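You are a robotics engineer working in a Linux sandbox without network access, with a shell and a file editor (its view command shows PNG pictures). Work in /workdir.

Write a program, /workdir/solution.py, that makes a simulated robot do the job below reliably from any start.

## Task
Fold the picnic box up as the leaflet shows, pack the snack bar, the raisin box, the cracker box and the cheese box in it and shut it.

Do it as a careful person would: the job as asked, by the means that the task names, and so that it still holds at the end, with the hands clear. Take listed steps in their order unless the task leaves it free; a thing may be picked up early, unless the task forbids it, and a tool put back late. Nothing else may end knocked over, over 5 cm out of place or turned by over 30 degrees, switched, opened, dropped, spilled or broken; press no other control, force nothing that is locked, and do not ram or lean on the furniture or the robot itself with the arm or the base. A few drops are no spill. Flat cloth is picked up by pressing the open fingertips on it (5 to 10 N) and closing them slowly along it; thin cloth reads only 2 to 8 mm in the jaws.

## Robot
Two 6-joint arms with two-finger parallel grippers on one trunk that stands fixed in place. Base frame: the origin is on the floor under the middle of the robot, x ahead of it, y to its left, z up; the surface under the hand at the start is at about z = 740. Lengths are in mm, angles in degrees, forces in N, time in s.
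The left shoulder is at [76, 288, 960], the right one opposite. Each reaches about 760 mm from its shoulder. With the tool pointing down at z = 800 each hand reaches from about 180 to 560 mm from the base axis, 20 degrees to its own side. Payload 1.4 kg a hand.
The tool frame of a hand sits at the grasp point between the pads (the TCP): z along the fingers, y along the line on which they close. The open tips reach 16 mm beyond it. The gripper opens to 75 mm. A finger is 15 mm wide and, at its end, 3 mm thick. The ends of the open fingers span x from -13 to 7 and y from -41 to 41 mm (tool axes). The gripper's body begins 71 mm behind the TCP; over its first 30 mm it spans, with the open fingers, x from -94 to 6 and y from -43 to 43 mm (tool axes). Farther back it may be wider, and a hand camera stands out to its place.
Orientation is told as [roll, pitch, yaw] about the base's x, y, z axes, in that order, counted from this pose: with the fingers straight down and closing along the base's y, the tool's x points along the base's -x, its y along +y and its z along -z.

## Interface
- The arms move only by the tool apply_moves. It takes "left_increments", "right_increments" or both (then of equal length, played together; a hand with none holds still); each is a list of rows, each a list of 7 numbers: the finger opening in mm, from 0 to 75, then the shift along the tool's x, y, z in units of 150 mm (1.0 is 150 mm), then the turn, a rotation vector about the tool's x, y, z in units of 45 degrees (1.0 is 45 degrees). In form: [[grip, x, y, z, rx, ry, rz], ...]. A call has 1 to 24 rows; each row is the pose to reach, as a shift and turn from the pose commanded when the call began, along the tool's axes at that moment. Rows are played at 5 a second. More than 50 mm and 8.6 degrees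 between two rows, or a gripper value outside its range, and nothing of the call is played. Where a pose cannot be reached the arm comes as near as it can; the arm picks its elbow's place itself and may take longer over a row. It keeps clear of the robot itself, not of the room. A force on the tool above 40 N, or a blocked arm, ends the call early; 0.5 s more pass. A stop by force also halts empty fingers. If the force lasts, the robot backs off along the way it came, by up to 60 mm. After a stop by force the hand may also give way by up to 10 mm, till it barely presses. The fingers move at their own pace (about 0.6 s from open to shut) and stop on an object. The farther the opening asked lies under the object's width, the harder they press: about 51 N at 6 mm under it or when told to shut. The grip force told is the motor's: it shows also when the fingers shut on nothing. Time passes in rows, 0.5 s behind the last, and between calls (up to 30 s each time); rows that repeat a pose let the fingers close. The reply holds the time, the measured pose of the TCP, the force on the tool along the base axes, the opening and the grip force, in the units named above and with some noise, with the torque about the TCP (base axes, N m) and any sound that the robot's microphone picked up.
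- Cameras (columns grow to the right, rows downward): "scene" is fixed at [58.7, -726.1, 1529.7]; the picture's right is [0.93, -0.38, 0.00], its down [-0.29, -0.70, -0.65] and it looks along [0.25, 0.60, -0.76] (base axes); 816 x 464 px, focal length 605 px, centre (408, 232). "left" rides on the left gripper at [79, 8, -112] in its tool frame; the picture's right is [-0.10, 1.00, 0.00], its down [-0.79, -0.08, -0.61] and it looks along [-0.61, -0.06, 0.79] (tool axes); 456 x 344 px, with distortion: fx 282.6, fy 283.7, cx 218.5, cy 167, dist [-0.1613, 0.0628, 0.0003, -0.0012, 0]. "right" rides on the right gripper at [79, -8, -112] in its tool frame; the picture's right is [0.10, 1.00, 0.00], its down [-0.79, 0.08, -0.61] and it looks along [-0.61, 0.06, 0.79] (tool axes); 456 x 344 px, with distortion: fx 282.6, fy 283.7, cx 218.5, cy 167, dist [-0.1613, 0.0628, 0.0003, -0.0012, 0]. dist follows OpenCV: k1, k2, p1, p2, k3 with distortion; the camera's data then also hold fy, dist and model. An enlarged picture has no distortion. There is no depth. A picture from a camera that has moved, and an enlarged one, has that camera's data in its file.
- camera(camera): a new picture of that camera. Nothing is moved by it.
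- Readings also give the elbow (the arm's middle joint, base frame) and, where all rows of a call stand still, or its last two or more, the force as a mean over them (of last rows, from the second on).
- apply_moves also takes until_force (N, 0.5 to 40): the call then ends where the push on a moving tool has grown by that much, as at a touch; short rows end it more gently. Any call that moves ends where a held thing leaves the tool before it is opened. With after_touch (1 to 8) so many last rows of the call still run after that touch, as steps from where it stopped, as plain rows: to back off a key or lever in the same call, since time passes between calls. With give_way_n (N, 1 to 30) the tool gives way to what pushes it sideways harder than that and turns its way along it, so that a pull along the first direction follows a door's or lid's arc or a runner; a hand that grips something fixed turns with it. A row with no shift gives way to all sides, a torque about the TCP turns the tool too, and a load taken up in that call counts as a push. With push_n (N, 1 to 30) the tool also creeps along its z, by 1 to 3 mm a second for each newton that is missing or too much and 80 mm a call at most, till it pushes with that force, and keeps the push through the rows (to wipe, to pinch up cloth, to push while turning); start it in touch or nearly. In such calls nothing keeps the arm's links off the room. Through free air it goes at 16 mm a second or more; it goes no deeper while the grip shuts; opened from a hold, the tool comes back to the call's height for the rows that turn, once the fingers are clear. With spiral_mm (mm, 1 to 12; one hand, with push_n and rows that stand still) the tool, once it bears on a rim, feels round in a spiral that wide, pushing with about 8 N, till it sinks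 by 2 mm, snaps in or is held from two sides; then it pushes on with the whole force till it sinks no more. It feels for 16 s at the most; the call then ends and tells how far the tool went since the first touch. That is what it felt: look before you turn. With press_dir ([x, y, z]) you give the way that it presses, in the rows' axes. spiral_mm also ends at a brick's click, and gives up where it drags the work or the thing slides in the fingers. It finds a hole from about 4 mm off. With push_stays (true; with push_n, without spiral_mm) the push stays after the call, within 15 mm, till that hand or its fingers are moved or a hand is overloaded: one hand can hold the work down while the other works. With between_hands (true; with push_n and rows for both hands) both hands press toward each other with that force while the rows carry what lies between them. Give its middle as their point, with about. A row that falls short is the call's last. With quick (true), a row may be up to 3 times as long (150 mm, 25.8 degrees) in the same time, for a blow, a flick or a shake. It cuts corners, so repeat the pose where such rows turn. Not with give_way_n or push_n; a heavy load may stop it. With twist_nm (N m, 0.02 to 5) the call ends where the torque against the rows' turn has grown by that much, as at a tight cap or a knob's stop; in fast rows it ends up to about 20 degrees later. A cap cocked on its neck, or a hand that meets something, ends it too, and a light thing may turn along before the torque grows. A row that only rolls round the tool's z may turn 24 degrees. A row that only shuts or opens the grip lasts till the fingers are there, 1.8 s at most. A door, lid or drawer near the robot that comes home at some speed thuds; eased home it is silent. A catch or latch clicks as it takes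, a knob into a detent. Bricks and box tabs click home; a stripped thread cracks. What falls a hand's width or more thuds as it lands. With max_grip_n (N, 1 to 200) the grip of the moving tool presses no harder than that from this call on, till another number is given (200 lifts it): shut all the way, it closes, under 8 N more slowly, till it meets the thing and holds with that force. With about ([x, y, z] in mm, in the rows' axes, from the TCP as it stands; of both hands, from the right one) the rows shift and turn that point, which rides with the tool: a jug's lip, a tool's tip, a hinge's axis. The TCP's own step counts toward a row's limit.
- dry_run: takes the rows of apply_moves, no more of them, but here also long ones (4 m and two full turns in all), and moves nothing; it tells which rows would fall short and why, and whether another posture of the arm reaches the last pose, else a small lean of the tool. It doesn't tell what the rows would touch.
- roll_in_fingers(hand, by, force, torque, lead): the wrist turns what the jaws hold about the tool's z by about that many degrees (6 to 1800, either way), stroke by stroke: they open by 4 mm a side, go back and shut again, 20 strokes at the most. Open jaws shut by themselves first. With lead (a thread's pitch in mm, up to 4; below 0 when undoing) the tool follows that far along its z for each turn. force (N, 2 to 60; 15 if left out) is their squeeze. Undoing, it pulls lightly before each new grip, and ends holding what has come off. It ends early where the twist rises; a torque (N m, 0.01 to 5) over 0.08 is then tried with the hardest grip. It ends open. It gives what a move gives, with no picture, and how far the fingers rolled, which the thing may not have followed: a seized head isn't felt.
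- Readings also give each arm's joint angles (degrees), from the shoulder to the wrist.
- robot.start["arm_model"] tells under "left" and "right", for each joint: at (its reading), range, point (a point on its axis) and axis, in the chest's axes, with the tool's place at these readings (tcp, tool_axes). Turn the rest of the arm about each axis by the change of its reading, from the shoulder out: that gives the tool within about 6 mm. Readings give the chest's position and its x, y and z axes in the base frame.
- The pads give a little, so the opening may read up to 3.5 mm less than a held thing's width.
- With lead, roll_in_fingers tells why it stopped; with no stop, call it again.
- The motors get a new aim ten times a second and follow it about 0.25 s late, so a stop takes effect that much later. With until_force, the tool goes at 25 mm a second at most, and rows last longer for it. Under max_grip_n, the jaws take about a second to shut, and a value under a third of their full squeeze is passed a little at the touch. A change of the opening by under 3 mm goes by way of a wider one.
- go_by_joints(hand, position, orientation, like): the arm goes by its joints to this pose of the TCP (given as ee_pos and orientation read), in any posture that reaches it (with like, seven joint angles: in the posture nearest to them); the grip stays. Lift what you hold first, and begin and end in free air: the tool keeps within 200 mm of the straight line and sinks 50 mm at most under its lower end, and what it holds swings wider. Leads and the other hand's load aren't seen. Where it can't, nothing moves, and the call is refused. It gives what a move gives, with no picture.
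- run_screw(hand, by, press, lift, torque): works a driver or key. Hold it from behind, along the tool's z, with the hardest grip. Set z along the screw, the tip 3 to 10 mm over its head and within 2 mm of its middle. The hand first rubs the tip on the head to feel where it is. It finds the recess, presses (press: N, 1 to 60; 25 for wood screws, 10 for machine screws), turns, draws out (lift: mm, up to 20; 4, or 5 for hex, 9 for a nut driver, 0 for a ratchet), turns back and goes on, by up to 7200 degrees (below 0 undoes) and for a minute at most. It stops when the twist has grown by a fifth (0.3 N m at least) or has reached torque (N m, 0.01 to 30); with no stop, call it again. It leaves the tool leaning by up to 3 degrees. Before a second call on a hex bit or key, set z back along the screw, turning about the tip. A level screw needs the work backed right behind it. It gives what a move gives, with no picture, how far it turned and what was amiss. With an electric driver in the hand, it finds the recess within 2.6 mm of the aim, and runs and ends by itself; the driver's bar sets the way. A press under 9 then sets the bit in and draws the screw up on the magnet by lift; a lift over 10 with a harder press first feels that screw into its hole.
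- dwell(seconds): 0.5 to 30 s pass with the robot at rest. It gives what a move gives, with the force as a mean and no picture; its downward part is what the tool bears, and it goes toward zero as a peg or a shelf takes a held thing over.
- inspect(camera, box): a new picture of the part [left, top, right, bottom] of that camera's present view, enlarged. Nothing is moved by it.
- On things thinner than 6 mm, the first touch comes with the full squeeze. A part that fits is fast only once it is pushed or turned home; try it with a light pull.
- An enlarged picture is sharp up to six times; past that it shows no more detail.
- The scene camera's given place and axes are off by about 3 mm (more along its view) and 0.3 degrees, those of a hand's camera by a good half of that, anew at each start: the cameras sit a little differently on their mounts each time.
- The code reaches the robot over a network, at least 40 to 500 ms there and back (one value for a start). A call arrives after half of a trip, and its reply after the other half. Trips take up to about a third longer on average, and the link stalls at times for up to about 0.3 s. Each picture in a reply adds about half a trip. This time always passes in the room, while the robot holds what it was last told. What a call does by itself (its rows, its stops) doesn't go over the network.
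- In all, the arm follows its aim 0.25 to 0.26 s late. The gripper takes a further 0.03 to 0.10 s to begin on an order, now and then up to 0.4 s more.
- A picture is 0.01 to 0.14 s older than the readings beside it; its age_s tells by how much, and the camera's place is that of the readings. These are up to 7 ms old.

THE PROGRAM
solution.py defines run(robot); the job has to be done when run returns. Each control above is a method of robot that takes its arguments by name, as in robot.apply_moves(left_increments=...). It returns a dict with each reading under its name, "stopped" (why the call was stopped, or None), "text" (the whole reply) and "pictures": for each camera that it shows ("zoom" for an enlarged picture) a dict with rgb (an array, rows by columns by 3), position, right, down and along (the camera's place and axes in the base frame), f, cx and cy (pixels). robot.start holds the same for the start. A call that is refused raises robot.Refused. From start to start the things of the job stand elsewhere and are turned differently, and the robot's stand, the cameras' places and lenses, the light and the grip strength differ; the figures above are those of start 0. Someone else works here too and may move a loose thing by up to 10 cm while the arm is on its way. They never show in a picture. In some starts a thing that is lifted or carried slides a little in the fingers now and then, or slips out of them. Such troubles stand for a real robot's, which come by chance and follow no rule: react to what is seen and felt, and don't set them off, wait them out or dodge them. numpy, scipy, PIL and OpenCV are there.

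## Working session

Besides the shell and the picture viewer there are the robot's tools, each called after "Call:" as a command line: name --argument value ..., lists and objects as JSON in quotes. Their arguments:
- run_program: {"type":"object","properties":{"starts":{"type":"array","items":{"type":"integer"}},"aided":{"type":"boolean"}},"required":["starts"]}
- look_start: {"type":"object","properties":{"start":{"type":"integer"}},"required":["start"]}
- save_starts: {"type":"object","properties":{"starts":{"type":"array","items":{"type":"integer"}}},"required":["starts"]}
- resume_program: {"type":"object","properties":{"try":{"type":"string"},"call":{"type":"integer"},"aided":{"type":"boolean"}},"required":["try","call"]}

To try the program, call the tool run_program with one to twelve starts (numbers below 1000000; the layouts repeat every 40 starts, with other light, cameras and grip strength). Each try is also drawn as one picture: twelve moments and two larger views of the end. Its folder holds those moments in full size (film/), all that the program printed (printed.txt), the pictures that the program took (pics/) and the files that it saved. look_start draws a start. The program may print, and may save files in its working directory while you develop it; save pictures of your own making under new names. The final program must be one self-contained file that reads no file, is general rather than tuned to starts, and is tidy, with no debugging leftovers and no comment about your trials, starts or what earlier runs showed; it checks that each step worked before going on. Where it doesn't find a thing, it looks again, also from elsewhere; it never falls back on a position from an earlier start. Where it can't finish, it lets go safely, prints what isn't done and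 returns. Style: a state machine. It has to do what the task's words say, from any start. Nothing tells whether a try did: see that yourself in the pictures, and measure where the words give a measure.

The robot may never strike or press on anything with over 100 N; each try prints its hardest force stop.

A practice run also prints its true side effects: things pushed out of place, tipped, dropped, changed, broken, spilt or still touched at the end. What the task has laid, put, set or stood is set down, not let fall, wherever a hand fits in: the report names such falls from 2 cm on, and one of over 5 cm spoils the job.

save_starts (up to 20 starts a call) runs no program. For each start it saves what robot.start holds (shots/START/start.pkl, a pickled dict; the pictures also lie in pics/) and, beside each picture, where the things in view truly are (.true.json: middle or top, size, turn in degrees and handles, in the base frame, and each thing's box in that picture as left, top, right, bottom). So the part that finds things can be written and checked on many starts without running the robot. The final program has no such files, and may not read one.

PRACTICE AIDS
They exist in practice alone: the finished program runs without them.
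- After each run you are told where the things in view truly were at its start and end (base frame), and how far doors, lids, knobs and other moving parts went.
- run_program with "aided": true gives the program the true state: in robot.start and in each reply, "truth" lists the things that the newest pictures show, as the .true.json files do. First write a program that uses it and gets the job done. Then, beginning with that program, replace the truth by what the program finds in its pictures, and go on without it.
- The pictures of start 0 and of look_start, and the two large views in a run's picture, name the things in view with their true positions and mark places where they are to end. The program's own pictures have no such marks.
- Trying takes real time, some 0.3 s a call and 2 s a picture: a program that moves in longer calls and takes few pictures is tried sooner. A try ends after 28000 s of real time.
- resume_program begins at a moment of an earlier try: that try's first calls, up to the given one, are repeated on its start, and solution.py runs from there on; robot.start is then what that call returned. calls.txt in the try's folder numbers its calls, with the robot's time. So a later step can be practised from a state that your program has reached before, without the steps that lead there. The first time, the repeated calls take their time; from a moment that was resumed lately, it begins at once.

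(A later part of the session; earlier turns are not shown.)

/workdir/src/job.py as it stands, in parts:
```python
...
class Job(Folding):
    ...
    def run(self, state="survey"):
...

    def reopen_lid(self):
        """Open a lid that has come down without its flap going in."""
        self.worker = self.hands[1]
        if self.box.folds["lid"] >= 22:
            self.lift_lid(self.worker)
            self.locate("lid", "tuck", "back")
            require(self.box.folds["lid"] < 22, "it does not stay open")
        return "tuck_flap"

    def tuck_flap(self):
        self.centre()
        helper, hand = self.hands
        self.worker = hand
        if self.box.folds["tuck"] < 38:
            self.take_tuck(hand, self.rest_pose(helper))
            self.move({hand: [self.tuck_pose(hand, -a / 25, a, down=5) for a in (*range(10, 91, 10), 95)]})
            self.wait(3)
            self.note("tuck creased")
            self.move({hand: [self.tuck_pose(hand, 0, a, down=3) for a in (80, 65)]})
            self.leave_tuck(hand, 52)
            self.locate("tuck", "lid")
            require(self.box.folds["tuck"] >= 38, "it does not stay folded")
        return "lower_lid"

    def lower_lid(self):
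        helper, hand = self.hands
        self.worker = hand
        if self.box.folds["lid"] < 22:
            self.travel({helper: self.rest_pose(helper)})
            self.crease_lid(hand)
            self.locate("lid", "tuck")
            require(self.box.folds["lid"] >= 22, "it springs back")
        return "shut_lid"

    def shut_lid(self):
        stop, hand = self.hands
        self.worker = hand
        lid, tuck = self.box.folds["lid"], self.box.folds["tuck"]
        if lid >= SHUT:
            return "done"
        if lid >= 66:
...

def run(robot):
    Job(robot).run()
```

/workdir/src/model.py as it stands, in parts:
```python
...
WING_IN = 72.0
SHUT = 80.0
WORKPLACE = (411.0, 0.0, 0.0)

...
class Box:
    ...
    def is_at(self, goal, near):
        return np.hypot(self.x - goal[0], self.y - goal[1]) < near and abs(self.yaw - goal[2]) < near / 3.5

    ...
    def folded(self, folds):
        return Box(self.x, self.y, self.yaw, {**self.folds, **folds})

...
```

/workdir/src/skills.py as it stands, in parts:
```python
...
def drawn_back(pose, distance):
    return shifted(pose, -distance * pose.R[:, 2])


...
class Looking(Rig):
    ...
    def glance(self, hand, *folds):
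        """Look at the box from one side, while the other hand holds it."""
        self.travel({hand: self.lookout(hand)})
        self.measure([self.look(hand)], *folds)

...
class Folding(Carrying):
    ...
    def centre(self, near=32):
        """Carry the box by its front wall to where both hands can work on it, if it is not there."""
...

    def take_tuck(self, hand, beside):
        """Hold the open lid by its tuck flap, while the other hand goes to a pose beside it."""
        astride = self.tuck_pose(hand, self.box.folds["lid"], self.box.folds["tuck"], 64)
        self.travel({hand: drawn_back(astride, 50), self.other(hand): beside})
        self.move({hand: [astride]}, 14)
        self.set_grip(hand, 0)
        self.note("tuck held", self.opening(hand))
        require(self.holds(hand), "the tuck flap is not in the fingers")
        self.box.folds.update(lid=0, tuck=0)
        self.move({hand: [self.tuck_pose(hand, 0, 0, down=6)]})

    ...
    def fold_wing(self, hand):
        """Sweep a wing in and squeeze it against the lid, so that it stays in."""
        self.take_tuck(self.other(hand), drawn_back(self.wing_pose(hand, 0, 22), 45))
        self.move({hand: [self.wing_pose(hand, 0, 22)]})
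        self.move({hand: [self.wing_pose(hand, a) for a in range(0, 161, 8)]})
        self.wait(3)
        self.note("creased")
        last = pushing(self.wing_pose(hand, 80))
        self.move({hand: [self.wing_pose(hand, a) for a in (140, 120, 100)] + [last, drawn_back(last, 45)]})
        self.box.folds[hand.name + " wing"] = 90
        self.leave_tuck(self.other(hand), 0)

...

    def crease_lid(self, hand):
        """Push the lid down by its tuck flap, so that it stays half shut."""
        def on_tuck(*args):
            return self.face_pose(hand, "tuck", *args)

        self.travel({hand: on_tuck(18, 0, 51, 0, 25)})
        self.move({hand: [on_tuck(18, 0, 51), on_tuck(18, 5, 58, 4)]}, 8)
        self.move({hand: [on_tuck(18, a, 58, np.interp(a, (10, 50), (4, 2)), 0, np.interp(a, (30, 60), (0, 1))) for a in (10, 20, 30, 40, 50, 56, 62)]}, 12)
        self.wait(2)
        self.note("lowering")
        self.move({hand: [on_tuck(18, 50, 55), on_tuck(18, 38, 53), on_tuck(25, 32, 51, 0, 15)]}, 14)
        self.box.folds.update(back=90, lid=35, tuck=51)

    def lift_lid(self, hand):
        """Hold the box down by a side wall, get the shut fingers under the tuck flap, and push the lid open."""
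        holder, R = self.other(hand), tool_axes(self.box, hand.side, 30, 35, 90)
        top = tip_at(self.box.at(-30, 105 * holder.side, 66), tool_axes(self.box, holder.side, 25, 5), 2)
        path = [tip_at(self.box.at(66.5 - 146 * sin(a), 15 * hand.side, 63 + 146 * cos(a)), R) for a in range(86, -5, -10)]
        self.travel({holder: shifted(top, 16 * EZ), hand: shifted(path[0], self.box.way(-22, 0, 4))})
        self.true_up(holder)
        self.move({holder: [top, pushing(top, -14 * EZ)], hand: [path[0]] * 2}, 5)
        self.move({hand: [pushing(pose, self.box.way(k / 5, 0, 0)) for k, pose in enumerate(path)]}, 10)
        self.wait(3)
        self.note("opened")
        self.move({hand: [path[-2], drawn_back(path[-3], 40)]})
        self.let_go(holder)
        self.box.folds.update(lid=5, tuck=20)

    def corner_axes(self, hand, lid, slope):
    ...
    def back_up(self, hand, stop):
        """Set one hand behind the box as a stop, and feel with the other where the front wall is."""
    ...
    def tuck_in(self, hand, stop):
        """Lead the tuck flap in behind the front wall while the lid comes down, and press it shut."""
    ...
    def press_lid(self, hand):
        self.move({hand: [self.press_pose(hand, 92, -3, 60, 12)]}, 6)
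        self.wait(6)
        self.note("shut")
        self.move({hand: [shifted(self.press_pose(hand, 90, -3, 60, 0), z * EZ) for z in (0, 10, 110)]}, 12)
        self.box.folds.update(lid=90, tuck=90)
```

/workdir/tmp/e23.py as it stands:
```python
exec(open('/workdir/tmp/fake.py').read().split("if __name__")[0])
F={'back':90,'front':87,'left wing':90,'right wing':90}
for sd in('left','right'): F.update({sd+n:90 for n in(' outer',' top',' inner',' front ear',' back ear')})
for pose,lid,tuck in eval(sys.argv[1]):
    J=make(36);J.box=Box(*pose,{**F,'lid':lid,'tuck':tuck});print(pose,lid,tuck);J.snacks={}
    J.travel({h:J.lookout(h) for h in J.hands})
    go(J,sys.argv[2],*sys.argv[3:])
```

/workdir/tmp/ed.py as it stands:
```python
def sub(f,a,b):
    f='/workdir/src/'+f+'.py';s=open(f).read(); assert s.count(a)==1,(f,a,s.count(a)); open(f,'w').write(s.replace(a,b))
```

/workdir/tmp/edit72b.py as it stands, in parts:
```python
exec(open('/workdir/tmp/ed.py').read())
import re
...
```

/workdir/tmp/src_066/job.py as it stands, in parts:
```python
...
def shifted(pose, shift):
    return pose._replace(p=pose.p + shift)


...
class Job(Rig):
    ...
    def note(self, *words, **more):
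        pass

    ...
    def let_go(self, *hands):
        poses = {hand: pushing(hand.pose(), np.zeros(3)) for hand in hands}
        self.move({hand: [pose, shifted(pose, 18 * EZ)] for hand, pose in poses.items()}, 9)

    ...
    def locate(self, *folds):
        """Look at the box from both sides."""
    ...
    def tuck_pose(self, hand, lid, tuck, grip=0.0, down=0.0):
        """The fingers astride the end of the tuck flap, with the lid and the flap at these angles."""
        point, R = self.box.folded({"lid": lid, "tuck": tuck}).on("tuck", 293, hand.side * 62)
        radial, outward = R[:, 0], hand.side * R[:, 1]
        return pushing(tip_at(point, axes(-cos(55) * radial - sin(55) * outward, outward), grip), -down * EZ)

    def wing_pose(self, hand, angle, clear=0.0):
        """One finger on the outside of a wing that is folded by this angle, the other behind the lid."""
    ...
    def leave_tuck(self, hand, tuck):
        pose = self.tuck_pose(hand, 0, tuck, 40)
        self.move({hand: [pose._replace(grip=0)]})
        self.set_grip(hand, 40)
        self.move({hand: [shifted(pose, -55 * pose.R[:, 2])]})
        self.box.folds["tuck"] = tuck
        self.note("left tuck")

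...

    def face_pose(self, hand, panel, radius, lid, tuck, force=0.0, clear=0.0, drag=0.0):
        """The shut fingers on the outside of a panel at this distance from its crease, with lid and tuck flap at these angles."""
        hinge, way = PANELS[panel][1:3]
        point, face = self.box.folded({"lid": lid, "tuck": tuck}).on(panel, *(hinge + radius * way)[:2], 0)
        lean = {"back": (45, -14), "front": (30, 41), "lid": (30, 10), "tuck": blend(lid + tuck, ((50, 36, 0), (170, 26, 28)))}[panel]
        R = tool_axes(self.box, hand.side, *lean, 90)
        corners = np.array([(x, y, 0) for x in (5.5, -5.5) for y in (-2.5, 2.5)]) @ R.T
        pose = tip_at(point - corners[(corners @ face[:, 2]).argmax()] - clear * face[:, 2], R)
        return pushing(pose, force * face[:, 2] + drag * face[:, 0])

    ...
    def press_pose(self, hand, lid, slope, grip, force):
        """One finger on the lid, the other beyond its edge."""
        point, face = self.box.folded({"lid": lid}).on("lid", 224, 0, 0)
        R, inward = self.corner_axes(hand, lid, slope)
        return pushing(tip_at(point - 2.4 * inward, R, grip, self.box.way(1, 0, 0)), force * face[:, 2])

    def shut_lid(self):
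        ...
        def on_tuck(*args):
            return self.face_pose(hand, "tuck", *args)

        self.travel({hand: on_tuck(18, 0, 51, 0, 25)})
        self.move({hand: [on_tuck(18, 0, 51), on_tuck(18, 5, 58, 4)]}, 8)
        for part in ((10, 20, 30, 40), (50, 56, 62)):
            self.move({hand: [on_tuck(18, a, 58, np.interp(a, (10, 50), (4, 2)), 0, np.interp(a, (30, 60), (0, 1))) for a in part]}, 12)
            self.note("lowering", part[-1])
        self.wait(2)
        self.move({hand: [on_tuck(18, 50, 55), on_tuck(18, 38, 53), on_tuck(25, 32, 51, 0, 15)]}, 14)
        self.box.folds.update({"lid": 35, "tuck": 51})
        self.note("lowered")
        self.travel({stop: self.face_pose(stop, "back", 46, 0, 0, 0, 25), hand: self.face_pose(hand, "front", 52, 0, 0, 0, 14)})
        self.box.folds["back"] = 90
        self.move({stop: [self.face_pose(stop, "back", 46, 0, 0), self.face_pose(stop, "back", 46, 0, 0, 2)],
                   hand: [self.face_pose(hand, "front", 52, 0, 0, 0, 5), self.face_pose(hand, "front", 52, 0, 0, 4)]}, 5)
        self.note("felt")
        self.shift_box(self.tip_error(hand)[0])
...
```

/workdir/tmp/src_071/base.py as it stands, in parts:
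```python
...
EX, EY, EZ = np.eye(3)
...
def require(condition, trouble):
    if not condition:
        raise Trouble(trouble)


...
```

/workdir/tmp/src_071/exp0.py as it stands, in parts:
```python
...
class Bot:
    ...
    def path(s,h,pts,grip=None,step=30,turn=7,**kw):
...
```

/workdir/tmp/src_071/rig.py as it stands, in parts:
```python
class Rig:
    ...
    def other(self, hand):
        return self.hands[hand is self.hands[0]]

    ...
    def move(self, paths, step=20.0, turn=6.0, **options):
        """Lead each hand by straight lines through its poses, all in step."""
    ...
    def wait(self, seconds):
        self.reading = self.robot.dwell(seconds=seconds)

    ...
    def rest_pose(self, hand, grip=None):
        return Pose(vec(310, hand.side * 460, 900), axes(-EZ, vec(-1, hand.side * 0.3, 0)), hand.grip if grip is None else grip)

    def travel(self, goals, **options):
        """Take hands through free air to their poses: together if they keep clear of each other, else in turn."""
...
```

Call:
resume_program --try "071_start67" --call 382 --aided true

```text
start 67: the program ran to its end; ended at 1059 s after 121 calls; force stops 0; side effects: none; picture: runs/072_start67/film.png
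truly, at the start (base frame, mm): picnic box middle [424.0, -61.0, 741.0], turned -67.0 degrees; snack bar middle [317.0, 360.0, 750.0], turned -92.0 degrees; picnic box inside top [428.0, -59.0, 743.0], turned -67.0 degrees; raisin box middle [466.0, 232.0, 768.0], turned 65.0 degrees; cracker box middle [531.0, -395.0, 768.0], turned -134.0 degrees; cheese box middle [412.0, -416.0, 765.0], turned 27.0 degrees; picnic box left wall top middle [356.0, 100.0, 741.0], turned to 0.0 degrees (shut 90.0, open 0.0); picnic box left outer wall middle [369.0, 68.0, 741.0], turned to 0.0 degrees (shut 90.0, open 0.0); picnic box left front ear middle [282.0, 25.0, 741.0], turned to -0.0 degrees (shut 90.0, open 0.0); picnic box left inner wall middle [342.0, 132.0, 741.0], turned to 0.0 degrees (shut 90.0, open 0.0); picnic box left back ear middle [460.0, 101.0, 741.0], turned to 0.0 degrees (shut 90.0, open 0.0); picnic box front wall middle [334.0, -99.0, 741.0], turned to 0.0 degrees (shut 90.0, open 0.0); picnic box right front ear middle [388.0, -223.0, 741.0], turned to -0.0 degrees (shut 90.0, open 0.0); picnic box back wall middle [514.0, -23.0, 741.0], turned to -0.0 degrees (shut 90.0, open 0.0); picnic box right outer wall middle [479.0, -190.0, 741.0], turned to 0.0 degrees (shut 90.0, open 0.0); picnic box left lid wing middle [557.0, 127.0, 741.0], turned to 0.0 degrees (shut 90.0, open 0.0)
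truly, at the end (base frame, mm): picnic box middle [387.0, -16.0, 741.0], turned -64.0 degrees; snack bar middle [379.0, -17.0, 753.0], turned 112.0 degrees; picnic box inside top [391.0, -15.0, 743.0], turned -64.0 degrees; raisin box middle [398.0, 50.0, 771.0], turned 24.0 degrees; cracker box middle [441.0, -55.0, 771.0], turned -155.0 degrees; cheese box middle [423.0, -6.0, 768.0], turned 26.0 degrees; picnic box right front ear middle [401.0, -127.0, 771.0], turned to 89.6 degrees (shut 90.0, open 0.0); picnic box right wall top middle [433.0, -111.0, 804.0], turned to 92.8 degrees (shut 90.0, open 0.0); picnic box right outer wall middle [434.0, -114.0, 773.0], turned to 89.6 degrees (shut 90.0, open 0.0); picnic box right lid wing middle [447.0, -95.0, 859.0], turned to 89.4 degrees (shut 90.0, open 0.0); picnic box right inner wall middle [431.0, -108.0, 773.0], turned to 86.5 degrees (shut 90.0, open 0.0); picnic box left lid wing middle [363.0, 80.0, 859.0], turned to 89.6 degrees (shut 90.0, open 0.0); picnic box left wall top middle [341.0, 78.0, 804.0], turned to 93.2 degrees (shut 90.0, open 0.0); picnic box left outer wall middle [340.0, 81.0, 773.0], turned to 89.6 degrees (shut 90.0, open 0.0); picnic box front wall middle [328.0, -45.0, 773.0], turned to 91.2 degrees (shut 90.0, open 0.0); picnic box tuck flap middle [383.0, -18.0, 940.0], turned to 40.8 degrees (shut 90.0, open 0.0)
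truly, parts that move: picnic box left wall top turns from 90 (shut) to 0 (open) degrees: 0 at the start, 0 to 98.3 on the way, 93.2 at the end; picnic box left outer wall turns from 90 (shut) to 0 (open) degrees: 0 at the start, -0.3 to 90.4 on the way, 89.6 at the end; picnic box left front ear turns from 90 (shut) to 0 (open) degrees: -0 at the start, -0 to 151.4 on the way, 89.6 at the end; picnic box left inner wall turns from 90 (shut) to 0 (open) degrees: 0 at the start, 0 to 106.5 on the way, 86.1 at the end; picnic box left back ear turns from 90 (shut) to 0 (open) degrees: 0 at the start, -39.5 to 149.7 on the way, 89.6 at the end; picnic box front wall turns from 90 (shut) to 0 (open) degrees: 0 at the start, 0 to 126.4 on the way, 91.2 at the end; picnic box right front ear turns from 90 (shut) to 0 (open) degrees: -0 at the start, -23.4 to 151.5 on the way, 89.6 at the end; picnic box back wall turns from 90 (shut) to 0 (open) degrees: -0 at the start, -0 to 151.3 on the way, 91.2 at the end
p [-49, 8, 61] d [24, 3, 7] a 5 F [-11, -5, 11] H 0 | 413 -5 13 ba91 fr91 li16 LW90 RFE90 LT93 LI86 LO90 RT93 RI86
454 trouble tip [-49, 8, 61] d [24, 3, 7] a 5 F [-11, -5, 11] H 0 | 413 -5 13 ba91 fr91 li16 LW90 RFE90 LT93 LI86 LO90 RT93 RI86
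Trying to shut the lid: the front wall is not felt where it was seen.
== recover 454 t 925.4
463 measure 417 est 397.7 -14.1 16.5 {'li': 19, 'tu': 42} mis 0.006 | 395 -12 17 LW90 LT93 RFE90 RT93 RW90 LO90 LI86 RO90 RI86 fr91
== shut_lid 463 t 938.4
465 felt tip [-58, 3, 46] d [15, -2, -7] a 1 F [-6, -2, 0] H 0 | 403 -11 17 fr91 ba91 li18 RFE90 LW90 LT93 LI86 LO90 RI86 RT93
465 trouble tip [-58, 3, 46] d [15, -2, -7] a 1 F [-6, -2, 0] H 0 | 403 -11 17 fr91 ba91 li18 RFE90 LW90 LT93 LI86 LO90 RI86 RT93
Trying to shut the lid: the front wall is not felt where it was seen.
== recover 465 t 955.2
474 measure 419 est 395.1 -15.7 18.5 {'li': 20, 'tu': 42} mis 0.005 | 392 -14 19 RFE90 LW90 RT93 LT93 RW90 RO90 LO90 RI86 LI86 fr91
== shut_lid 474 t 968.3
476 felt tip [-58, 2, 47] d [15, -3, -7] a 1 F [-3, -3, 0] H 0 | 400 -12 19 fr91 ba91 li18 RFE90 LW90 LT93 LI86 RI86 LO90 RT93
476 trouble tip [-58, 2, 47] d [15, -3, -7] a 1 F [-3, -3, 0] H 0 | 400 -12 19 fr91 ba91 li18 RFE90 LW90 LT93 LI86 RI86 LO90 RT93
Trying to shut the lid: the front wall is not felt where it was seen.
== recover 476 t 985.0
485 measure 431 est 393.1 -16.2 20.7 {'li': 20, 'tu': 42} mis 0.005 | 390 -15 21 LW90 RFE90 LT93 RT93 RW89 LO90 RO90 LI86 RI86 fr91
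== shut_lid 485 t 998.1
487 felt tip [-58, 0, 48] d [15, -5, -6] a 2 F [-3, -2, 2] H -2 | 397 -13 21 fr91 ba91 li18 RFE90 LW90 LT93 LI86 RI86 LO90 RT93
487 trouble tip [-58, 0, 48] d [15, -5, -6] a 2 F [-3, -2, 2] H -2 | 397 -13 21 fr91 ba91 li18 RFE90 LW90 LT93 LI86 RI86 LO90 RT93
Trying to shut the lid: the front wall is not felt where it was seen.
== recover 487 t 1014.9
496 measure 414 est 391.4 -16.7 23.5 {'li': 21, 'tu': 42} mis 0.004 | 388 -15 24 LW90 LT93 RFE90 RT93 RW89 LO90 LI86 RO90 RI86 fr91
== shut_lid 496 t 1028.7
498 felt tip [-58, -1, 47] d [15, -6, -7] a 2 F [-5, -2, -1] H 0 | 395 -14 24 fr91 ba91 li19 RFE90 LW90 LT93 LI86 RI86 LO90 RT93
498 trouble tip [-58, -1, 47] d [15, -6, -7] a 2 F [-5, -2, -1] H 0 | 395 -14 24 fr91 ba91 li19 RFE90 LW90 LT93 LI86 RI86 LO90 RT93
Trying to shut the lid: the front wall is not felt where it was seen.
Not done: shut the lid.
503 end tip [-235, -379, 136] d [15, -5, -8] a 2 F [-2, 0, 0] H 0 | 387 -16 26 RFE90 RT93 RO90 RW89 RI86 LW90 LT93 LO90 LI86 fr91
```

```bash
cd /workdir; head -42 runs/072_start67/notes.txt | sed -e 's/[LR][FB]E[0-9]* *//g; s/[LR][OTI][0-9][0-9]* *//g' | cut -c1-170
```

```text
== recover 382 t 761.1
391 measure 288 est 408.1 -7.6 6.6 {'li': 57, 'tu': 24} mis 0.0 | 404 -5 7 LW90 RW90 tu21 li56 fr87 ba91
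== reopen_lid 391 t 773.0
396 opened tip [77, -17, 211] d [0, -2, 2] a 0 F [-2, -1, 0] H 15 | 405 -5 7 tu16 li-9 LW90 RW90 fr87 ba91 
401 measure 319 est 407.1 -7.4 6.7 {'ba': 87, 'li': 14, 'tu': 10} mis 0.011 | 405 -5 7 LW90 RW90 fr87
== tuck_flap 401 t 806.0
404 tuck held 2.1 tip [32, -62, 225] d [0, 0, 2] a 0 F [0, 0, 0] H 0 | 405 -5 7 tu12 RW90 li8 LW90 ba91 fr87
407 tuck creased tip [47, -61, 195] d [-4, 1, 1] a 3 F [-1, -1, 5] H 0 | 407 -6 8 tilt 18 RW90 tu82 li21 fr87 ba91 LW90
414 measure 320 est 408.6 -5.5 8.2 {'li': 15, 'tu': 52} mis 0.009 | 406 -3 8 LW90 RW90 fr87
== lower_lid 414 t 832.1
419 lowering tip [-64, 3, 126] d [-2, -2, 0] a 0 F [1, 1, 1] H -1 | 407 -3 8 li63 fr87 RW90 LW90 
423 measure 288 est 409.9 -5.7 7.4 {'li': 26, 'tu': 51} mis 0.001 | 407 -3 8 LW90 RW90 
== shut_lid 423 t 853.6
425 felt tip [-72, 5, 58] d [1, 0, 4] a 0 F [-4, -2, 0] H 0 | 407 -3 8 fr87 ba91 li25 LW90 
428 tuck 0 [-6.8, -2.7, -1.2] [2.0, 0.5, 0.4] 414.6 tip [-31, -3, 175] d [-3, -3, -1] a 1 F [-2, 0, 3] H 0 | 402 -8 13 ba91 tu89 LW90 RW90 
429 tuck 1 [16.1, -1.9, -2.2] [-2.8, 0.1, 1.0] 412.4 tip [-29, -2, 147] d [14, -2, -2] a 2 F [1, 1, 3] H 0 | 403 -8 13 ba91 tu89 LW90 RW90 fr87 
430 tuck 2 [18.3, 0.4, -3.9] [-4.0, -0.7, 2.2] 405.7 tip [-29, 0, 123] d [12, 0, -4] a 1 F [4, 3, 0] H -1 | 402 -9 13 ba91 li10 tu48 fr87 RW90 LW90 
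431 tuck 3 [15.4, 0.1, -2.6] [-4.0, -1.3, 3.0] 403.6 tip [-25, 0, 113] d [13, 0, -3] a 2 F [1, 1, 0] H 0 | 401 -9 13 ba91 li11 tu47 fr87 RW90 LW90 
432 tuck 4 [15.1, -0.9, -1.7] [-4.0, -1.8, 3.5] 403.3 tip [-21, -1, 106] d [15, -1, -2] a 2 F [0, 0, 1] H 0 | 400 -9 13 ba91 li12 fr87 tu47 RW90 LW90 
433 tuck 5 [16.6, -2.8, -1.0] [-4.0, -2.1, 3.8] 402.3 tip [-17, -3, 101] d [16, -3, -1] a 2 F [0, 1, 1] H 0 | 399 -9 13 ba91 li13 fr87 tu46 RW90 LW90 
434 tuck 6 [18.8, -3.2, -0.3] [-4.0, -2.5, 3.9] 401.0 tip [-18, -3, 93] d [18, -3, 0] a 3 F [0, 1, -1] H 0 | 398 -9 13 ba91 li14 fr87 RW90 tu46 LW90 
435 tuck 7 [15.9, -4.6, -2.5] [-4.0, -2.7, 4.0] 401.1 tip [-27, -5, 81] d [16, -5, -2] a 2 F [1, 1, 0] H 0 | 398 -9 13 ba91 fr87 li15 RW90 LW90 tu46
436 free tip [-46, -5, 76] d [10, -5, -8] a 2 F [-4, -3, 0] H 0 | 398 -9 13 ba91 fr87 li11 LW90 RW90 
438 shut tip [-49, -12, 51] d [9, -12, -14] a 2 F [0, 0, 0] H -1 | 398 -9 13 ba91 fr87 li14 LW90 RW90
443 measure 282 est 400.9 -11.8 13.0 {'li': 16, 'tu': 75} mis 0.008 | 397 -10 13 LW90 RW90 
443 trouble tip [-66, -159, 135] d [14, -1, -3] a 2 F [3, 1, 0] H 1 | 397 -10 13 LW90 RW90 
Trying to shut the lid: it does not stay shut.
== recover 443 t 894.3
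452 measure 405 est 400.0 -12.1 13.4 {'li': 16, 'tu': 42} mis 0.006 | 397 -10 13 LW90 RW90 fr87
== shut_lid 452 t 908.5
454 felt tip [-49, 8, 61] d [24, 3, 7] a 5 F [-11, -5, 11] H 0 | 413 -5 13 ba91 fr91 li16 LW90 
454 trouble tip [-49, 8, 61] d [24, 3, 7] a 5 F [-11, -5, 11] H 0 | 413 -5 13 ba91 fr91 li16 LW90 
Trying to shut the lid: the front wall is not felt where it was seen.
== recover 454 t 925.4
463 measure 417 est 397.7 -14.1 16.5 {'li': 19, 'tu': 42} mis 0.006 | 395 -12 17 LW90 RW90 fr91
== shut_lid 463 t 938.4
465 felt tip [-58, 3, 46] d [15, -2, -7] a 1 F [-6, -2, 0] H 0 | 403 -11 17 fr91 ba91 li18 LW90 
465 trouble tip [-58, 3, 46] d [15, -2, -7] a 1 F [-6, -2, 0] H 0 | 403 -11 17 fr91 ba91 li18 LW90 
Trying to shut the lid: the front wall is not felt where it was seen.
== recover 465 t 955.2
474 measure 419 est 395.1 -15.7 18.5 {'li': 20, 'tu': 42} mis 0.005 | 392 -14 19 LW90 RW90 fr91
== shut_lid 474 t 968.3
```

```bash
cd /workdir; for r in runs/071_*; do grep -m1 " tuck creased " $r/notes.txt | sed -e 's/[LR][FB]E[0-9]* *//g; s/[LR][OTIW][0-9][0-9]* *//g'; done; python3 tmp/tr.py runs/072_start67 396 426 "box lid" "tuck" | cut -c1-150; cat tmp/tr.py
```

```text
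336 tuck creased tip [53, -61, 198] d [-2, 1, 4] a 0 F [0, -1, 5] H 0 | 403 3 4 tilt 4 tu92 ba89 
323 tuck creased tip [59, -60, 197] d [0, 2, 3] a 0 F [0, -1, 4] H 0 | 416 3 -2 tilt 6 tu94 ba89 fr88
367 tuck creased tip [59, -61, 195] d [-2, 1, 1] a 0 F [0, 0, 5] H 0 | 433 9 2 tilt 7 tu94 ba90 fr85
337 tuck creased tip [56, -61, 197] d [-2, 1, 2] a 1 F [0, -1, 5] H 0 | 406 -1 2 tilt 4 tu91 ba88 
332 tuck creased tip [56, -62, 199] d [-1, 0, 4] a 0 F [-2, 0, 5] H 0 | 406 0 6 tilt 5 tu94 ba88 
344 tuck creased tip [57, -61, 197] d [-4, 1, 2] a 1 F [0, 0, 6] H 0 | 405 7 2 tilt 4 tu92 ba88 
328 tuck creased tip [52, -61, 196] d [-2, 1, 2] a 0 F [-2, -1, 5] H 0 | 405 0 3 tilt 2 tu92 ba88 
346 tuck creased tip [55, -58, 197] d [-3, 4, 2] a 1 F [0, -1, 5] H 0 | 408 0 6 tilt 6 tu91 ba90 
369 tuck creased tip [57, -62, 196] d [-2, 0, 1] a 1 F [-1, -1, 5] H 0 | 401 -3 -2 tilt 2 tu92 ba85 
343 tuck creased tip [54, -62, 197] d [-4, 0, 2] a 2 F [0, 0, 4] H 0 | 406 10 3 tilt 3 tu91 ba87 
329 tuck creased tip [56, -60, 196] d [-2, 2, 1] a 1 F [-1, 0, 5] H 0 | 400 12 5 tilt 2 tu91 ba89 
331 tuck creased tip [52, -62, 194] d [-3, 0, -1] a 1 F [-2, -1, 4] H 0 | 410 9 5 tilt 3 tu92 ba89 
396 dwell ([405.0, -5.0], 7.0) {'tuck flap': 16.1, 'lid': -9.0} L [361. 108. 813.] [-0.2, 1.2, 15.6] R [473. -15. 974.] [-2.6, -1.4, -0.6]
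397 apply ([405.0, -5.0], 7.0) {'tuck flap': 17.3, 'lid': 7.2} L [361. 108. 813.] [-0.3, 1.0, 14.9] R [403. -38. 998.] [1.5, 1.8, -1.5]
398 apply ([405.0, -5.0], 7.0) {'tuck flap': 17.3, 'lid': 7.2} L [362. 106. 834.] [0.3, 0.1, -3.2] R [403. -38. 998.] [2.2, 0.8, -0.1]
399 apply ([405.0, -5.0], 7.0) {'tuck flap': 17.3, 'lid': 7.2} L [322. 202. 886.] [1.8, 0.1, -0.9] R [ 321. -204.  898.] [1.9, 1.4, 1.1]
402 apply ([405.0, -5.0], 7.0) {'tuck flap': 17.3, 'lid': 7.2} L [306. 453. 902.] [-2.4, 0.3, -0.8] R [ 435. -119. 1010.] [-0.3, 0.8, -0.2]
403 apply ([405.0, -5.0], 7.0) {'tuck flap': 17.3, 'lid': 7.2} L [306. 453. 902.] [-2.7, -1.5, -0.4] R [438. -74. 985.] [-0.1, -0.6, 1.9]
404 apply ([405.0, -5.0], 7.0) {'tuck flap': 12.2, 'lid': 8.2} L [306. 453. 902.] [-2.0, 0.0, -0.5] R [439. -74. 985.] [-0.7, 0.1, 0.6]
405 apply ([404.0, -5.0], 7.0) {'tuck flap': 6.1, 'lid': -8.1} L [306. 453. 902.] [-2.7, -0.2, -0.6] R [493. -69. 982.] [-5.2, -0.3, 3.7]
406 apply ([407.0, -6.0], 8.0) {'tuck flap': 81.9, 'lid': 20.5} L [306. 453. 902.] [-1.0, -0.5, -0.3] R [438. -77. 948.] [-1.7, -0.8, 5.7]
407 dwell ([407.0, -6.0], 8.0) {'tuck flap': 81.8, 'lid': 20.6} L [306. 453. 902.] [-1.1, 0.7, 0.6] R [438. -77. 948.] [-1.0, -1.6, 5.3]
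408 apply ([405.0, -5.0], 8.0) {'tuck flap': 59.8, 'lid': 11.4} L [306. 453. 902.] [-0.9, -0.4, 0.0] R [441. -76. 969.] [-1.0, 0.4, -0.3]
409 apply ([406.0, -3.0], 8.0) {'tuck flap': 50.5, 'lid': -0.6} L [306. 453. 902.] [-0.4, 0.5, 0.2] R [448. -72. 978.] [-1.9, -0.5, -0.3]
410 apply ([406.0, -3.0], 8.0) {'tuck flap': 41.8, 'lid': 7.3} L [306. 453. 902.] [-0.6, -1.2, 0.3] R [448. -73. 977.] [-1.4, 0.6, -0.2]
411 apply ([406.0, -3.0], 8.0) {'tuck flap': 41.8, 'lid': 7.3} L [306. 453. 902.] [-0.4, -0.7, -0.6] R [ 432. -123.  998.] [3.5, 0.1, -0.2]
412 apply ([406.0, -3.0], 8.0) {} L [320. 204. 886.] [-1.0, 0.6, -0.6] R [ 320. -203.  897.] [3.4, 1.0, 0.0]
415 apply ([406.0, -3.0], 8.0) {'lid': 7.3} L [306. 454. 902.] [-3.1, -1.3, -0.2] R [ 320. -203.  897.] [1.3, -0.1, 0.0]
416 apply ([406.0, -3.0], 8.0) {'lid': 7.3} L [306. 454. 902.] [-2.2, -0.9, 0.2] R [483.  11. 992.] [-6.4, -3.5, -2.8]
417 apply ([406.0, -3.0], 8.0) {'lid': 10.8} L [306. 454. 902.] [-2.1, -0.5, -0.3] R [442.   2. 961.] [7.2, 2.4, 2.2]
418 apply ([407.0, -3.0], 8.0) {'lid': 62.7} L [306. 454. 902.] [-1.5, -0.7, -0.1] R [336. -10. 888.] [2.4, 1.5, 1.3]
419 dwell ([407.0, -3.0], 8.0) {'lid': 62.7} L [306. 454. 902.] [-2.2, -0.5, -1.2] R [335. -10. 888.] [1.7, 1.2, 1.6]
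420 apply ([407.0, -3.0], 8.0) {'lid': 25.8} L [306. 454. 902.] [-1.5, -0.7, -1.0] R [387.  -2. 965.] [-3.6, -2.5, -1.7]
421 apply ([407.0, -3.0], 8.0) {'lid': 25.8} L [362. 185. 891.] [-4.4, 1.9, -0.8] R [ 363. -181.  899.] [-0.2, -1.1, 0.6]
424 apply ([407.0, -3.0], 8.0) {'lid': 25.8} L [506.  25. 804.] [3.7, -0.7, 1.0] R [301. -14. 812.] [-2.2, -2.9, 2.2]
425 apply ([407.0, -3.0], 8.0) {'lid': 25.4} L [483.  21. 803.] [6.0, -1.6, -0.5] R [318. -10. 817.] [-4.5, -2.7, 0.4]
426 apply ([405.0, -4.0], 9.0) {'tuck flap': 54.5, 'lid': 5.9} L [484.  21. 803.] [-4.9, 2.8, 0.8] R [373.  -8. 960.] [-5.8, -2.1, 0.6]
"""tr.py rundir c0 c1: truth folds per call"""
import sys,pickle,numpy as np
L=pickle.load(open(sys.argv[1]+'/log.pkl','rb'))
for n,name,r,qs in L:
    if int(sys.argv[2])<=n<=int(sys.argv[3]) and 'truth' in r and 'left_ee_pos' in r:
        T={t['name']:t for t in r['truth']};b=T.get('picnic box')
        print(n,name[:5],b and (b['centre'][:2],b['yaw']+90),{k[11:]:t['now'] for k,t in T.items() if 'now' in t and (len(sys.argv)<5 or any(w in k for w in sys.argv[4:]))},'L',np.round(r['left_ee_pos']),r['left_wrist_force'],'R',np.round(r['right_ee_pos']),r['right_wrist_force'])
```

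```bash
cd /workdir; cat > tmp/edit73.py <<'EOF'
exec(open('/workdir/tmp/ed.py').read())
sub('model','SHUT = 80.0\n','TUCK_IN = 38.0\nLOWERED = 29.0\nSHUT = 80.0\n')
sub('skills','''    def take_tuck(self, hand, beside):
        """Hold the open lid by its tuck flap, while the other hand goes to a pose beside it."""
''','''    def take_tuck(self, hand, other):
        """Hold the open lid by its tuck flap, while the other hand goes to its goal, if it has one."""
''')
sub('skills','self.travel({hand: drawn_back(astride, 50), self.other(hand): beside})','self.travel({hand: drawn_back(astride, 50), **other})')
sub('skills','self.take_tuck(self.other(hand), drawn_back(self.wing_pose(hand, 0, 22), 45))','self.take_tuck(self.other(hand), {hand: drawn_back(self.wing_pose(hand, 0, 22), 45)})')
sub('skills','''    def face_pose(''','''    def crease_tuck(self, hand, other):
        """Turn the tuck flap over with the fingers that hold it, so that it stays half folded."""
        self.take_tuck(hand, other)
        self.move({hand: [self.tuck_pose(hand, -a / 25, a, down=5) for a in (*range(10, 91, 10), 95)]})
        self.wait(3)
        self.note("tuck creased")
        self.move({hand: [self.tuck_pose(hand, 0, a, down=3) for a in (80, 65)]})
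        self.leave_tuck(hand, 52)

    def face_pose(''')
sub('skills','''    def crease_lid(self, hand):
        """Push the lid down by its tuck flap, so that it stays half shut."""''','''    def crease_lid(self, hand, depth):
        """Push the lid down to this angle by its tuck flap, so that it stays half shut."""''')
sub('skills','''        self.move({hand: [on_tuck(18, a, 58, np.interp(a, (10, 50), (4, 2)), 0, np.interp(a, (30, 60), (0, 1))) for a in (10, 20, 30, 40, 50, 56, 62)]}, 12)
''','''        angles = (10, 20, 30, 40, *np.linspace(50, depth, 3))
        self.move({hand: [on_tuck(18, a, 58, np.interp(a, (10, 50), (4, 2)), 0, np.interp(a, (30, 60), (0, 1))) for a in angles]}, 12)
''')
sub('skills','self.move({hand: [on_tuck(18, 50, 55), on_tuck(18, 38, 53), on_tuck(25, 32, 51, 0, 15)]}, 14)','self.move({hand: [on_tuck(18, depth - 12, 55), on_tuck(18, 38, 53), on_tuck(25, 32, 51, 0, 15)]}, 14)')
sub('skills','''        self.move({hand: [path[-2], drawn_back(path[-3], 40)]})
        self.let_go(holder)
        self.box.folds.update(lid=5, tuck=20)
''','''        self.move({hand: [path[-2], drawn_back(path[-3], 40)]})
        self.box.folds.update(lid=7, tuck=20)
''')
sub('skills','''"""Hold the box down by a side wall, get the shut fingers under the tuck flap, and push the lid open."""''','''"""Get the shut fingers under the tuck flap and push the lid open. The other hand stays pressed on a side wall."""''')
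s=open('src/job.py').read()
sub('job',s[s.index('    def reopen_lid('):s.index('def run(robot)')],'''    def reopen_lid(self):
        """Open a lid that has come down without its flap going in, and fold that flap anew."""
        helper, hand = self.hands
        self.worker = hand
        self.lift_lid(hand)
        self.glance(hand, "lid", "tuck")
        require(self.box.folds["lid"] < 22, "it does not stay open")
        self.crease_tuck(hand, {})
        self.let_go(helper)
        self.locate("lid", "tuck")
        return "tuck_flap"

    def tuck_flap(self):
        self.centre()
        helper, hand = self.hands
        self.worker = hand
        if self.box.folds["tuck"] < TUCK_IN:
            self.crease_tuck(hand, {helper: self.rest_pose(helper)})
            self.locate("tuck", "lid")
            require(self.box.folds["tuck"] >= TUCK_IN, "it does not stay folded")
        return "lower_lid"

    def lower_lid(self):
        (helper, hand), depth = self.hands, 62
        self.worker = hand
        for _ in range(3):
            if self.box.folds["lid"] < LOWERED:
                self.travel({helper: self.rest_pose(helper)})
                self.crease_lid(hand, depth)
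                self.locate("lid", "tuck")
                depth = min(80, depth + 36 - self.box.folds["lid"])
        require(self.box.folds["lid"] >= LOWERED, "it springs back")
        return "shut_lid"

    def shut_lid(self):
        stop, hand = self.hands
        self.worker, lid = hand, self.box.folds["lid"]
        if lid >= SHUT:
            return "done"
        if lid >= 66:
            self.travel({hand: shifted(self.press_pose(hand, lid, -3, 60, 0), 15 * EZ)})
            self.press_lid(hand)
        elif self.setbacks and not (LOWERED <= lid < 46 and self.box.folds["tuck"] >= TUCK_IN and self.box.is_at(WORKPLACE, 45)):
            return "reopen_lid"
        else:
            self.back_up(hand, stop)
            self.tuck_in(hand, stop)
        self.locate("lid", "tuck")
        require(self.box.folds["lid"] >= SHUT, "it does not stay shut")
        return "done"


''')
EOF
python3 tmp/edit73.py && N=1 python3 tmp/e23.py "[((408,-7,6),57,23)]" reopen_lid shut_lid | cut -c1-150;  TAIL=30 python3 mk.py done runs/071_start67/snap_shut_lid_382.txt reopen_lid
```

```text
(408, -7, 6) 57 23
       opened [ 57.  99. 116. 500.] 0.0 l:left wing-3 r:tuck-6 r:tuck-9
       tuck held [149. 101. 215. 500.] 0.0 r:tuck-3
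       tuck creased [ 89. 182. 139. 500.] 3.7 r:right wing-3 r:tuck-3 r:tuck-6
  reopen_lid     t  45 cpu  2 stand/arm/table/leaf [ 90 181 122 500] lim [114  66  22   3  33  25] miss 0.0  r:tuck-3 r:tuck-6
  tuck_flap      t   0 cpu  0 stand/arm/table/leaf [999 999 999 999] lim [999 999 999 999 999 999] miss 0 
       lowering [142. 276. 178. 500.] 0.0 r:tuck-3 r:tuck-6
  lower_lid      t  19 cpu  2 stand/arm/table/leaf [151 248 181 500] lim [119  80  51  20  59  53] miss 0.0 
```

Call:
resume_program --try "071_start67" --call 382 --aided true

```text
start 67: the program ran to its end; ended at 926 s after 68 calls; force stops 0; side effects: none; picture: runs/073_start67/film.png
truly, at the start (base frame, mm): picnic box middle [424.0, -61.0, 741.0], turned -67.0 degrees; snack bar middle [317.0, 360.0, 750.0], turned -92.0 degrees; picnic box inside top [428.0, -59.0, 743.0], turned -67.0 degrees; raisin box middle [466.0, 232.0, 768.0], turned 65.0 degrees; cracker box middle [531.0, -395.0, 768.0], turned -134.0 degrees; cheese box middle [412.0, -416.0, 765.0], turned 27.0 degrees; picnic box left wall top middle [356.0, 100.0, 741.0], turned to 0.0 degrees (shut 90.0, open 0.0); picnic box left outer wall middle [369.0, 68.0, 741.0], turned to 0.0 degrees (shut 90.0, open 0.0); picnic box left front ear middle [282.0, 25.0, 741.0], turned to -0.0 degrees (shut 90.0, open 0.0); picnic box left inner wall middle [342.0, 132.0, 741.0], turned to 0.0 degrees (shut 90.0, open 0.0); picnic box left back ear middle [460.0, 101.0, 741.0], turned to 0.0 degrees (shut 90.0, open 0.0); picnic box front wall middle [334.0, -99.0, 741.0], turned to 0.0 degrees (shut 90.0, open 0.0); picnic box right front ear middle [388.0, -223.0, 741.0], turned to -0.0 degrees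 (shut 90.0, open 0.0); picnic box back wall middle [514.0, -23.0, 741.0], turned to -0.0 degrees (shut 90.0, open 0.0); picnic box right outer wall middle [479.0, -190.0, 741.0], turned to 0.0 degrees (shut 90.0, open 0.0); picnic box left lid wing middle [557.0, 127.0, 741.0], turned to 0.0 degrees (shut 90.0, open 0.0)
truly, at the end (base frame, mm): picnic box middle [407.0, -7.0, 741.0], turned -82.0 degrees; picnic box left wall top middle [392.0, 97.0, 804.0], turned to 93.3 degrees (shut 90.0, open 0.0); picnic box right wall top middle [423.0, -111.0, 804.0], turned to 92.9 degrees (shut 90.0, open 0.0); picnic box right front ear middle [384.0, -117.0, 774.0], turned to 89.6 degrees (shut 90.0, open 0.0); picnic box left outer wall middle [391.0, 100.0, 773.0], turned to 89.6 degrees (shut 90.0, open 0.0); picnic box left front ear middle [353.0, 91.0, 774.0], turned to 89.6 degrees (shut 90.0, open 0.0); picnic box left lid wing middle [392.0, 89.0, 779.0], turned to 89.8 degrees (shut 90.0, open 0.0); picnic box left inner wall middle [392.0, 93.0, 773.0], turned to 86.0 degrees (shut 90.0, open 0.0); picnic box right outer wall middle [423.0, -115.0, 773.0], turned to 89.6 degrees (shut 90.0, open 0.0); picnic box right lid wing middle [421.0, -103.0, 779.0], turned to 89.6 degrees (shut 90.0, open 0.0); picnic box right inner wall middle [422.0, -107.0, 773.0], turned to 86.5 degrees (shut 90.0, open 0.0); picnic box lid middle [407.0, -7.0, 802.0], turned to 90.8 degrees (shut 90.0, open 0.0); picnic box front wall middle [339.0, -17.0, 773.0], turned to 85.8 degrees (shut 90.0, open 0.0); picnic box tuck flap middle [344.0, -17.0, 772.0], turned to 88.7 degrees (shut 90.0, open 0.0); picnic box back wall middle [472.0, 3.0, 773.0], turned to 91.2 degrees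 (shut 90.0, open 0.0)
truly, parts that move: picnic box left wall top turns from 90 (shut) to 0 (open) degrees: 0 at the start, 0 to 93.4 on the way, 93.3 at the end; picnic box left outer wall turns from 90 (shut) to 0 (open) degrees: 0 at the start, 0 to 90.2 on the way, 89.6 at the end; picnic box left front ear turns from 90 (shut) to 0 (open) degrees: -0 at the start, -0 to 89.6 on the way, 89.6 at the end; picnic box left inner wall turns from 90 (shut) to 0 (open) degrees: 0 at the start, 0 to 86 on the way, 86 at the end; picnic box left back ear turns from 90 (shut) to 0 (open) degrees: 0 at the start, 0 to 0 on the way, 0 at the end; picnic box front wall turns from 90 (shut) to 0 (open) degrees: 0 at the start, 0 to 87 on the way, 85.8 at the end; picnic box right front ear turns from 90 (shut) to 0 (open) degrees: -0 at the start, -0 to 89.6 on the way, 89.6 at the end; picnic box back wall turns from 90 (shut) to 0 (open) degrees: -0 at the start, -0 to 91.2 on the way, 91.2 at the end
5 8 li64 fr87 RW90 RT93 LW90 RFE90 LT93 RI86 RO90 LI86
422 measure 295 est 409.7 -7.3 6.8 {'li': 27, 'tu': 56} mis 0.001 | 406 -5 8 LW90 RW90 LT93 RT93 RFE90 LO90 LFE90 LI86 RO90 RI86
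427 lowering tip [-75, 3, 100] d [-1, -2, 2] a 0 F [0, 0, 2] H 0 | 406 -5 8 tu48 fr87 li73 RW90 RFE90 RT93 LW90 LFE90 RI86 LT93
431 measure 299 est 410.5 -6.6 6.8 {'li': 37, 'tu': 50} mis 0.0 | 407 -4 7 LW90 RW90 LT93 RT93 LO90 RFE90 LFE90 LI86 RO90 RI86
== shut_lid 431 t 883.9
433 felt tip [-72, 4, 57] d [2, -2, 4] a 0 F [-1, 0, -3] H 0 | 408 -7 8 fr87 ba91 li35 RFE90 LW90 LT93 tu48 LI86 LO90 LFE90
435 tuck 0 [0.1, -0.8, 0.8] [-0.0, 0.1, -0.2] 410.6 tip [-24, -1, 177] d [-1, -1, 1] a 0 F [1, 1, 1] H 0 | 406 -7 8 tu48 ba91 li36 LW90 LT93 LI86 LO90 RW90 RT93 RI86
436 tuck 1 [-3.4, -1.8, -0.4] [1.0, 0.4, -0.1] 410.6 tip [-48, -2, 149] d [-3, -2, 0] a 1 F [3, 2, 0] H 0 | 406 -7 8 tu49 ba91 li51 LW90 LT93 LI86 LO90 RW90 fr87 RT93
437 tuck 2 [-2.7, -2.6, -1.4] [1.7, 0.7, 0.3] 410.3 tip [-50, -3, 126] d [-3, -3, -1] a 1 F [1, 0, 1] H 0 | 407 -7 8 tu67 ba91 li58 fr87 LW90 LT93 RW90 LI86 LO90 RT93
438 tuck 3 [-1.6, -2.5, 0.8] [2.2, 1.0, 0.0] 410.0 tip [-42, -3, 117] d [-2, -3, 1] a 1 F [-3, 0, 2] H 1 | 407 -7 8 tu85 ba91 li59 fr87 RW90 LW90 LT93 LI86 LO90 RT93
439 tuck 4 [-4.8, -2.6, -0.8] [3.6, 1.5, 0.3] 409.9 tip [-41, -3, 107] d [-5, -3, -1] a 2 F [-5, -1, 4] H 0 | 407 -7 8 tu92 ba91 li62 fr87 RW90 LW90 LT93 LI86 RT93 LO90
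440 tuck 5 [-0.7, -2.2, 1.7] [3.8, 1.7, -0.3] 410.6 tip [-34, -2, 104] d [0, -2, 2] a 1 F [-1, 3, 1] H 1 | 409 -7 8 tu106 ba91 li63 fr87 RW90 LW90 RT93 LT93 LI86 LO90
441 tuck 6 [0.3, -1.8, 1.8] [3.6, 1.9, -0.8] 410.5 tip [-36, -2, 95] d [0, -2, 2] a 1 F [-2, 1, 1] H 0 | 409 -7 8 tu107 ba91 li68 fr87 RW90 RT93 LW90 LT93 LI86 RFE90
442 tuck 7 [0.4, -1.3, 2.7] [3.5, 2.0, -1.6] 411.4 tip [-43, -1, 87] d [1, -1, 3] a 0 F [-2, 0, 3] H 0 | 409 -7 8 tu103 ba91 li73 fr87 RW90 RT93 LW90 RFE90 LT93 LI86
443 free tip [-57, -3, 83] d [-1, -3, -1] a 0 F [-2, -1, 2] H -1 | 407 -7 8 ba91 tu94 li84 fr86 RW90 RFE90 RT93 LW90 LT93 LI86
445 shut tip [-60, -5, 66] d [-2, -5, 1] a 1 F [0, -1, 19] H 0 | 407 -7 8 ba91 fr86 tu89 li91 RFE90 RW90 RT93 LW90 RI86 LT93
450 measure 336 est 407.9 -9.8 8.0 {'li': 86, 'tu': 89} mis 0.0 | 407 -7 8 LT93 RT93 RFE90 LO90 LFE90 LW90 LI86 RO90 RW90 RI86 li91 fr86 tu89 ba91
The box is folded, packed and shut.
450 end tip [-63, -166, 140] d [0, 0, 2] a 0 F [2, 0, 0] H 1 | 407 -7 8 LT93 RT93 RFE90 LO90 LFE90 LW90 LI86 RO90 RW90 RI86 li91 fr86 tu89 ba91
```

```bash
cd /workdir; head -36 runs/073_start67/notes.txt | sed -e 's/[LR][FB]E[0-9]* *//g; s/[LR][OTI][0-9][0-9]* *//g' | cut -c1-170 | head -14
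```

```text
== recover 382 t 761.1
391 measure 289 est 407.9 -7.0 6.4 {'li': 57, 'tu': 24} mis 0.0 | 404 -5 7 LW90 RW90 tu21 li56 fr87 ba91
== reopen_lid 391 t 773.8
396 opened tip [77, -17, 211] d [0, -2, 2] a 0 F [-2, -1, -1] H 14 | 405 -5 7 tu16 li-9 LW90 RW90 fr87 ba91 
399 measure 185 est 407.6 -7.3 6.8 {'li': 10, 'tu': 20} mis 0.009 | 405 -5 7 LW90 fr87 li7 ba91 RW90
402 tuck held 2.1 tip [27, -62, 223] d [0, 0, 2] a 0 F [0, 0, 0] H 12 | 405 -5 7 tu20 LW90 RW90 fr87 li8 ba91 
405 tuck creased tip [39, -62, 197] d [-2, 0, 4] a 4 F [-3, -1, 5] H 13 | 406 -5 8 RW90 tu89 LW90 li-3 fr87 ba91
413 measure 319 est 408.3 -6.7 7.3 {'li': 9, 'tu': 52} mis 0.011 | 406 -5 8 LW90 RW90 fr87
== tuck_flap 413 t 836.8
== lower_lid 413 t 836.8
418 lowering tip [-70, 3, 119] d [-2, -2, 0] a 0 F [0, 0, 1] H 0 | 406 -5 8 li64 fr87 RW90 LW90 
422 measure 295 est 409.7 -7.3 6.8 {'li': 27, 'tu': 56} mis 0.001 | 406 -5 8 LW90 RW90 
427 lowering tip [-75, 3, 100] d [-1, -2, 2] a 0 F [0, 0, 2] H 0 | 406 -5 8 tu48 fr87 li73 RW90 LW90 
431 measure 299 est 410.5 -6.6 6.8 {'li': 37, 'tu': 50} mis 0.0 | 407 -4 7 LW90 RW90 
```

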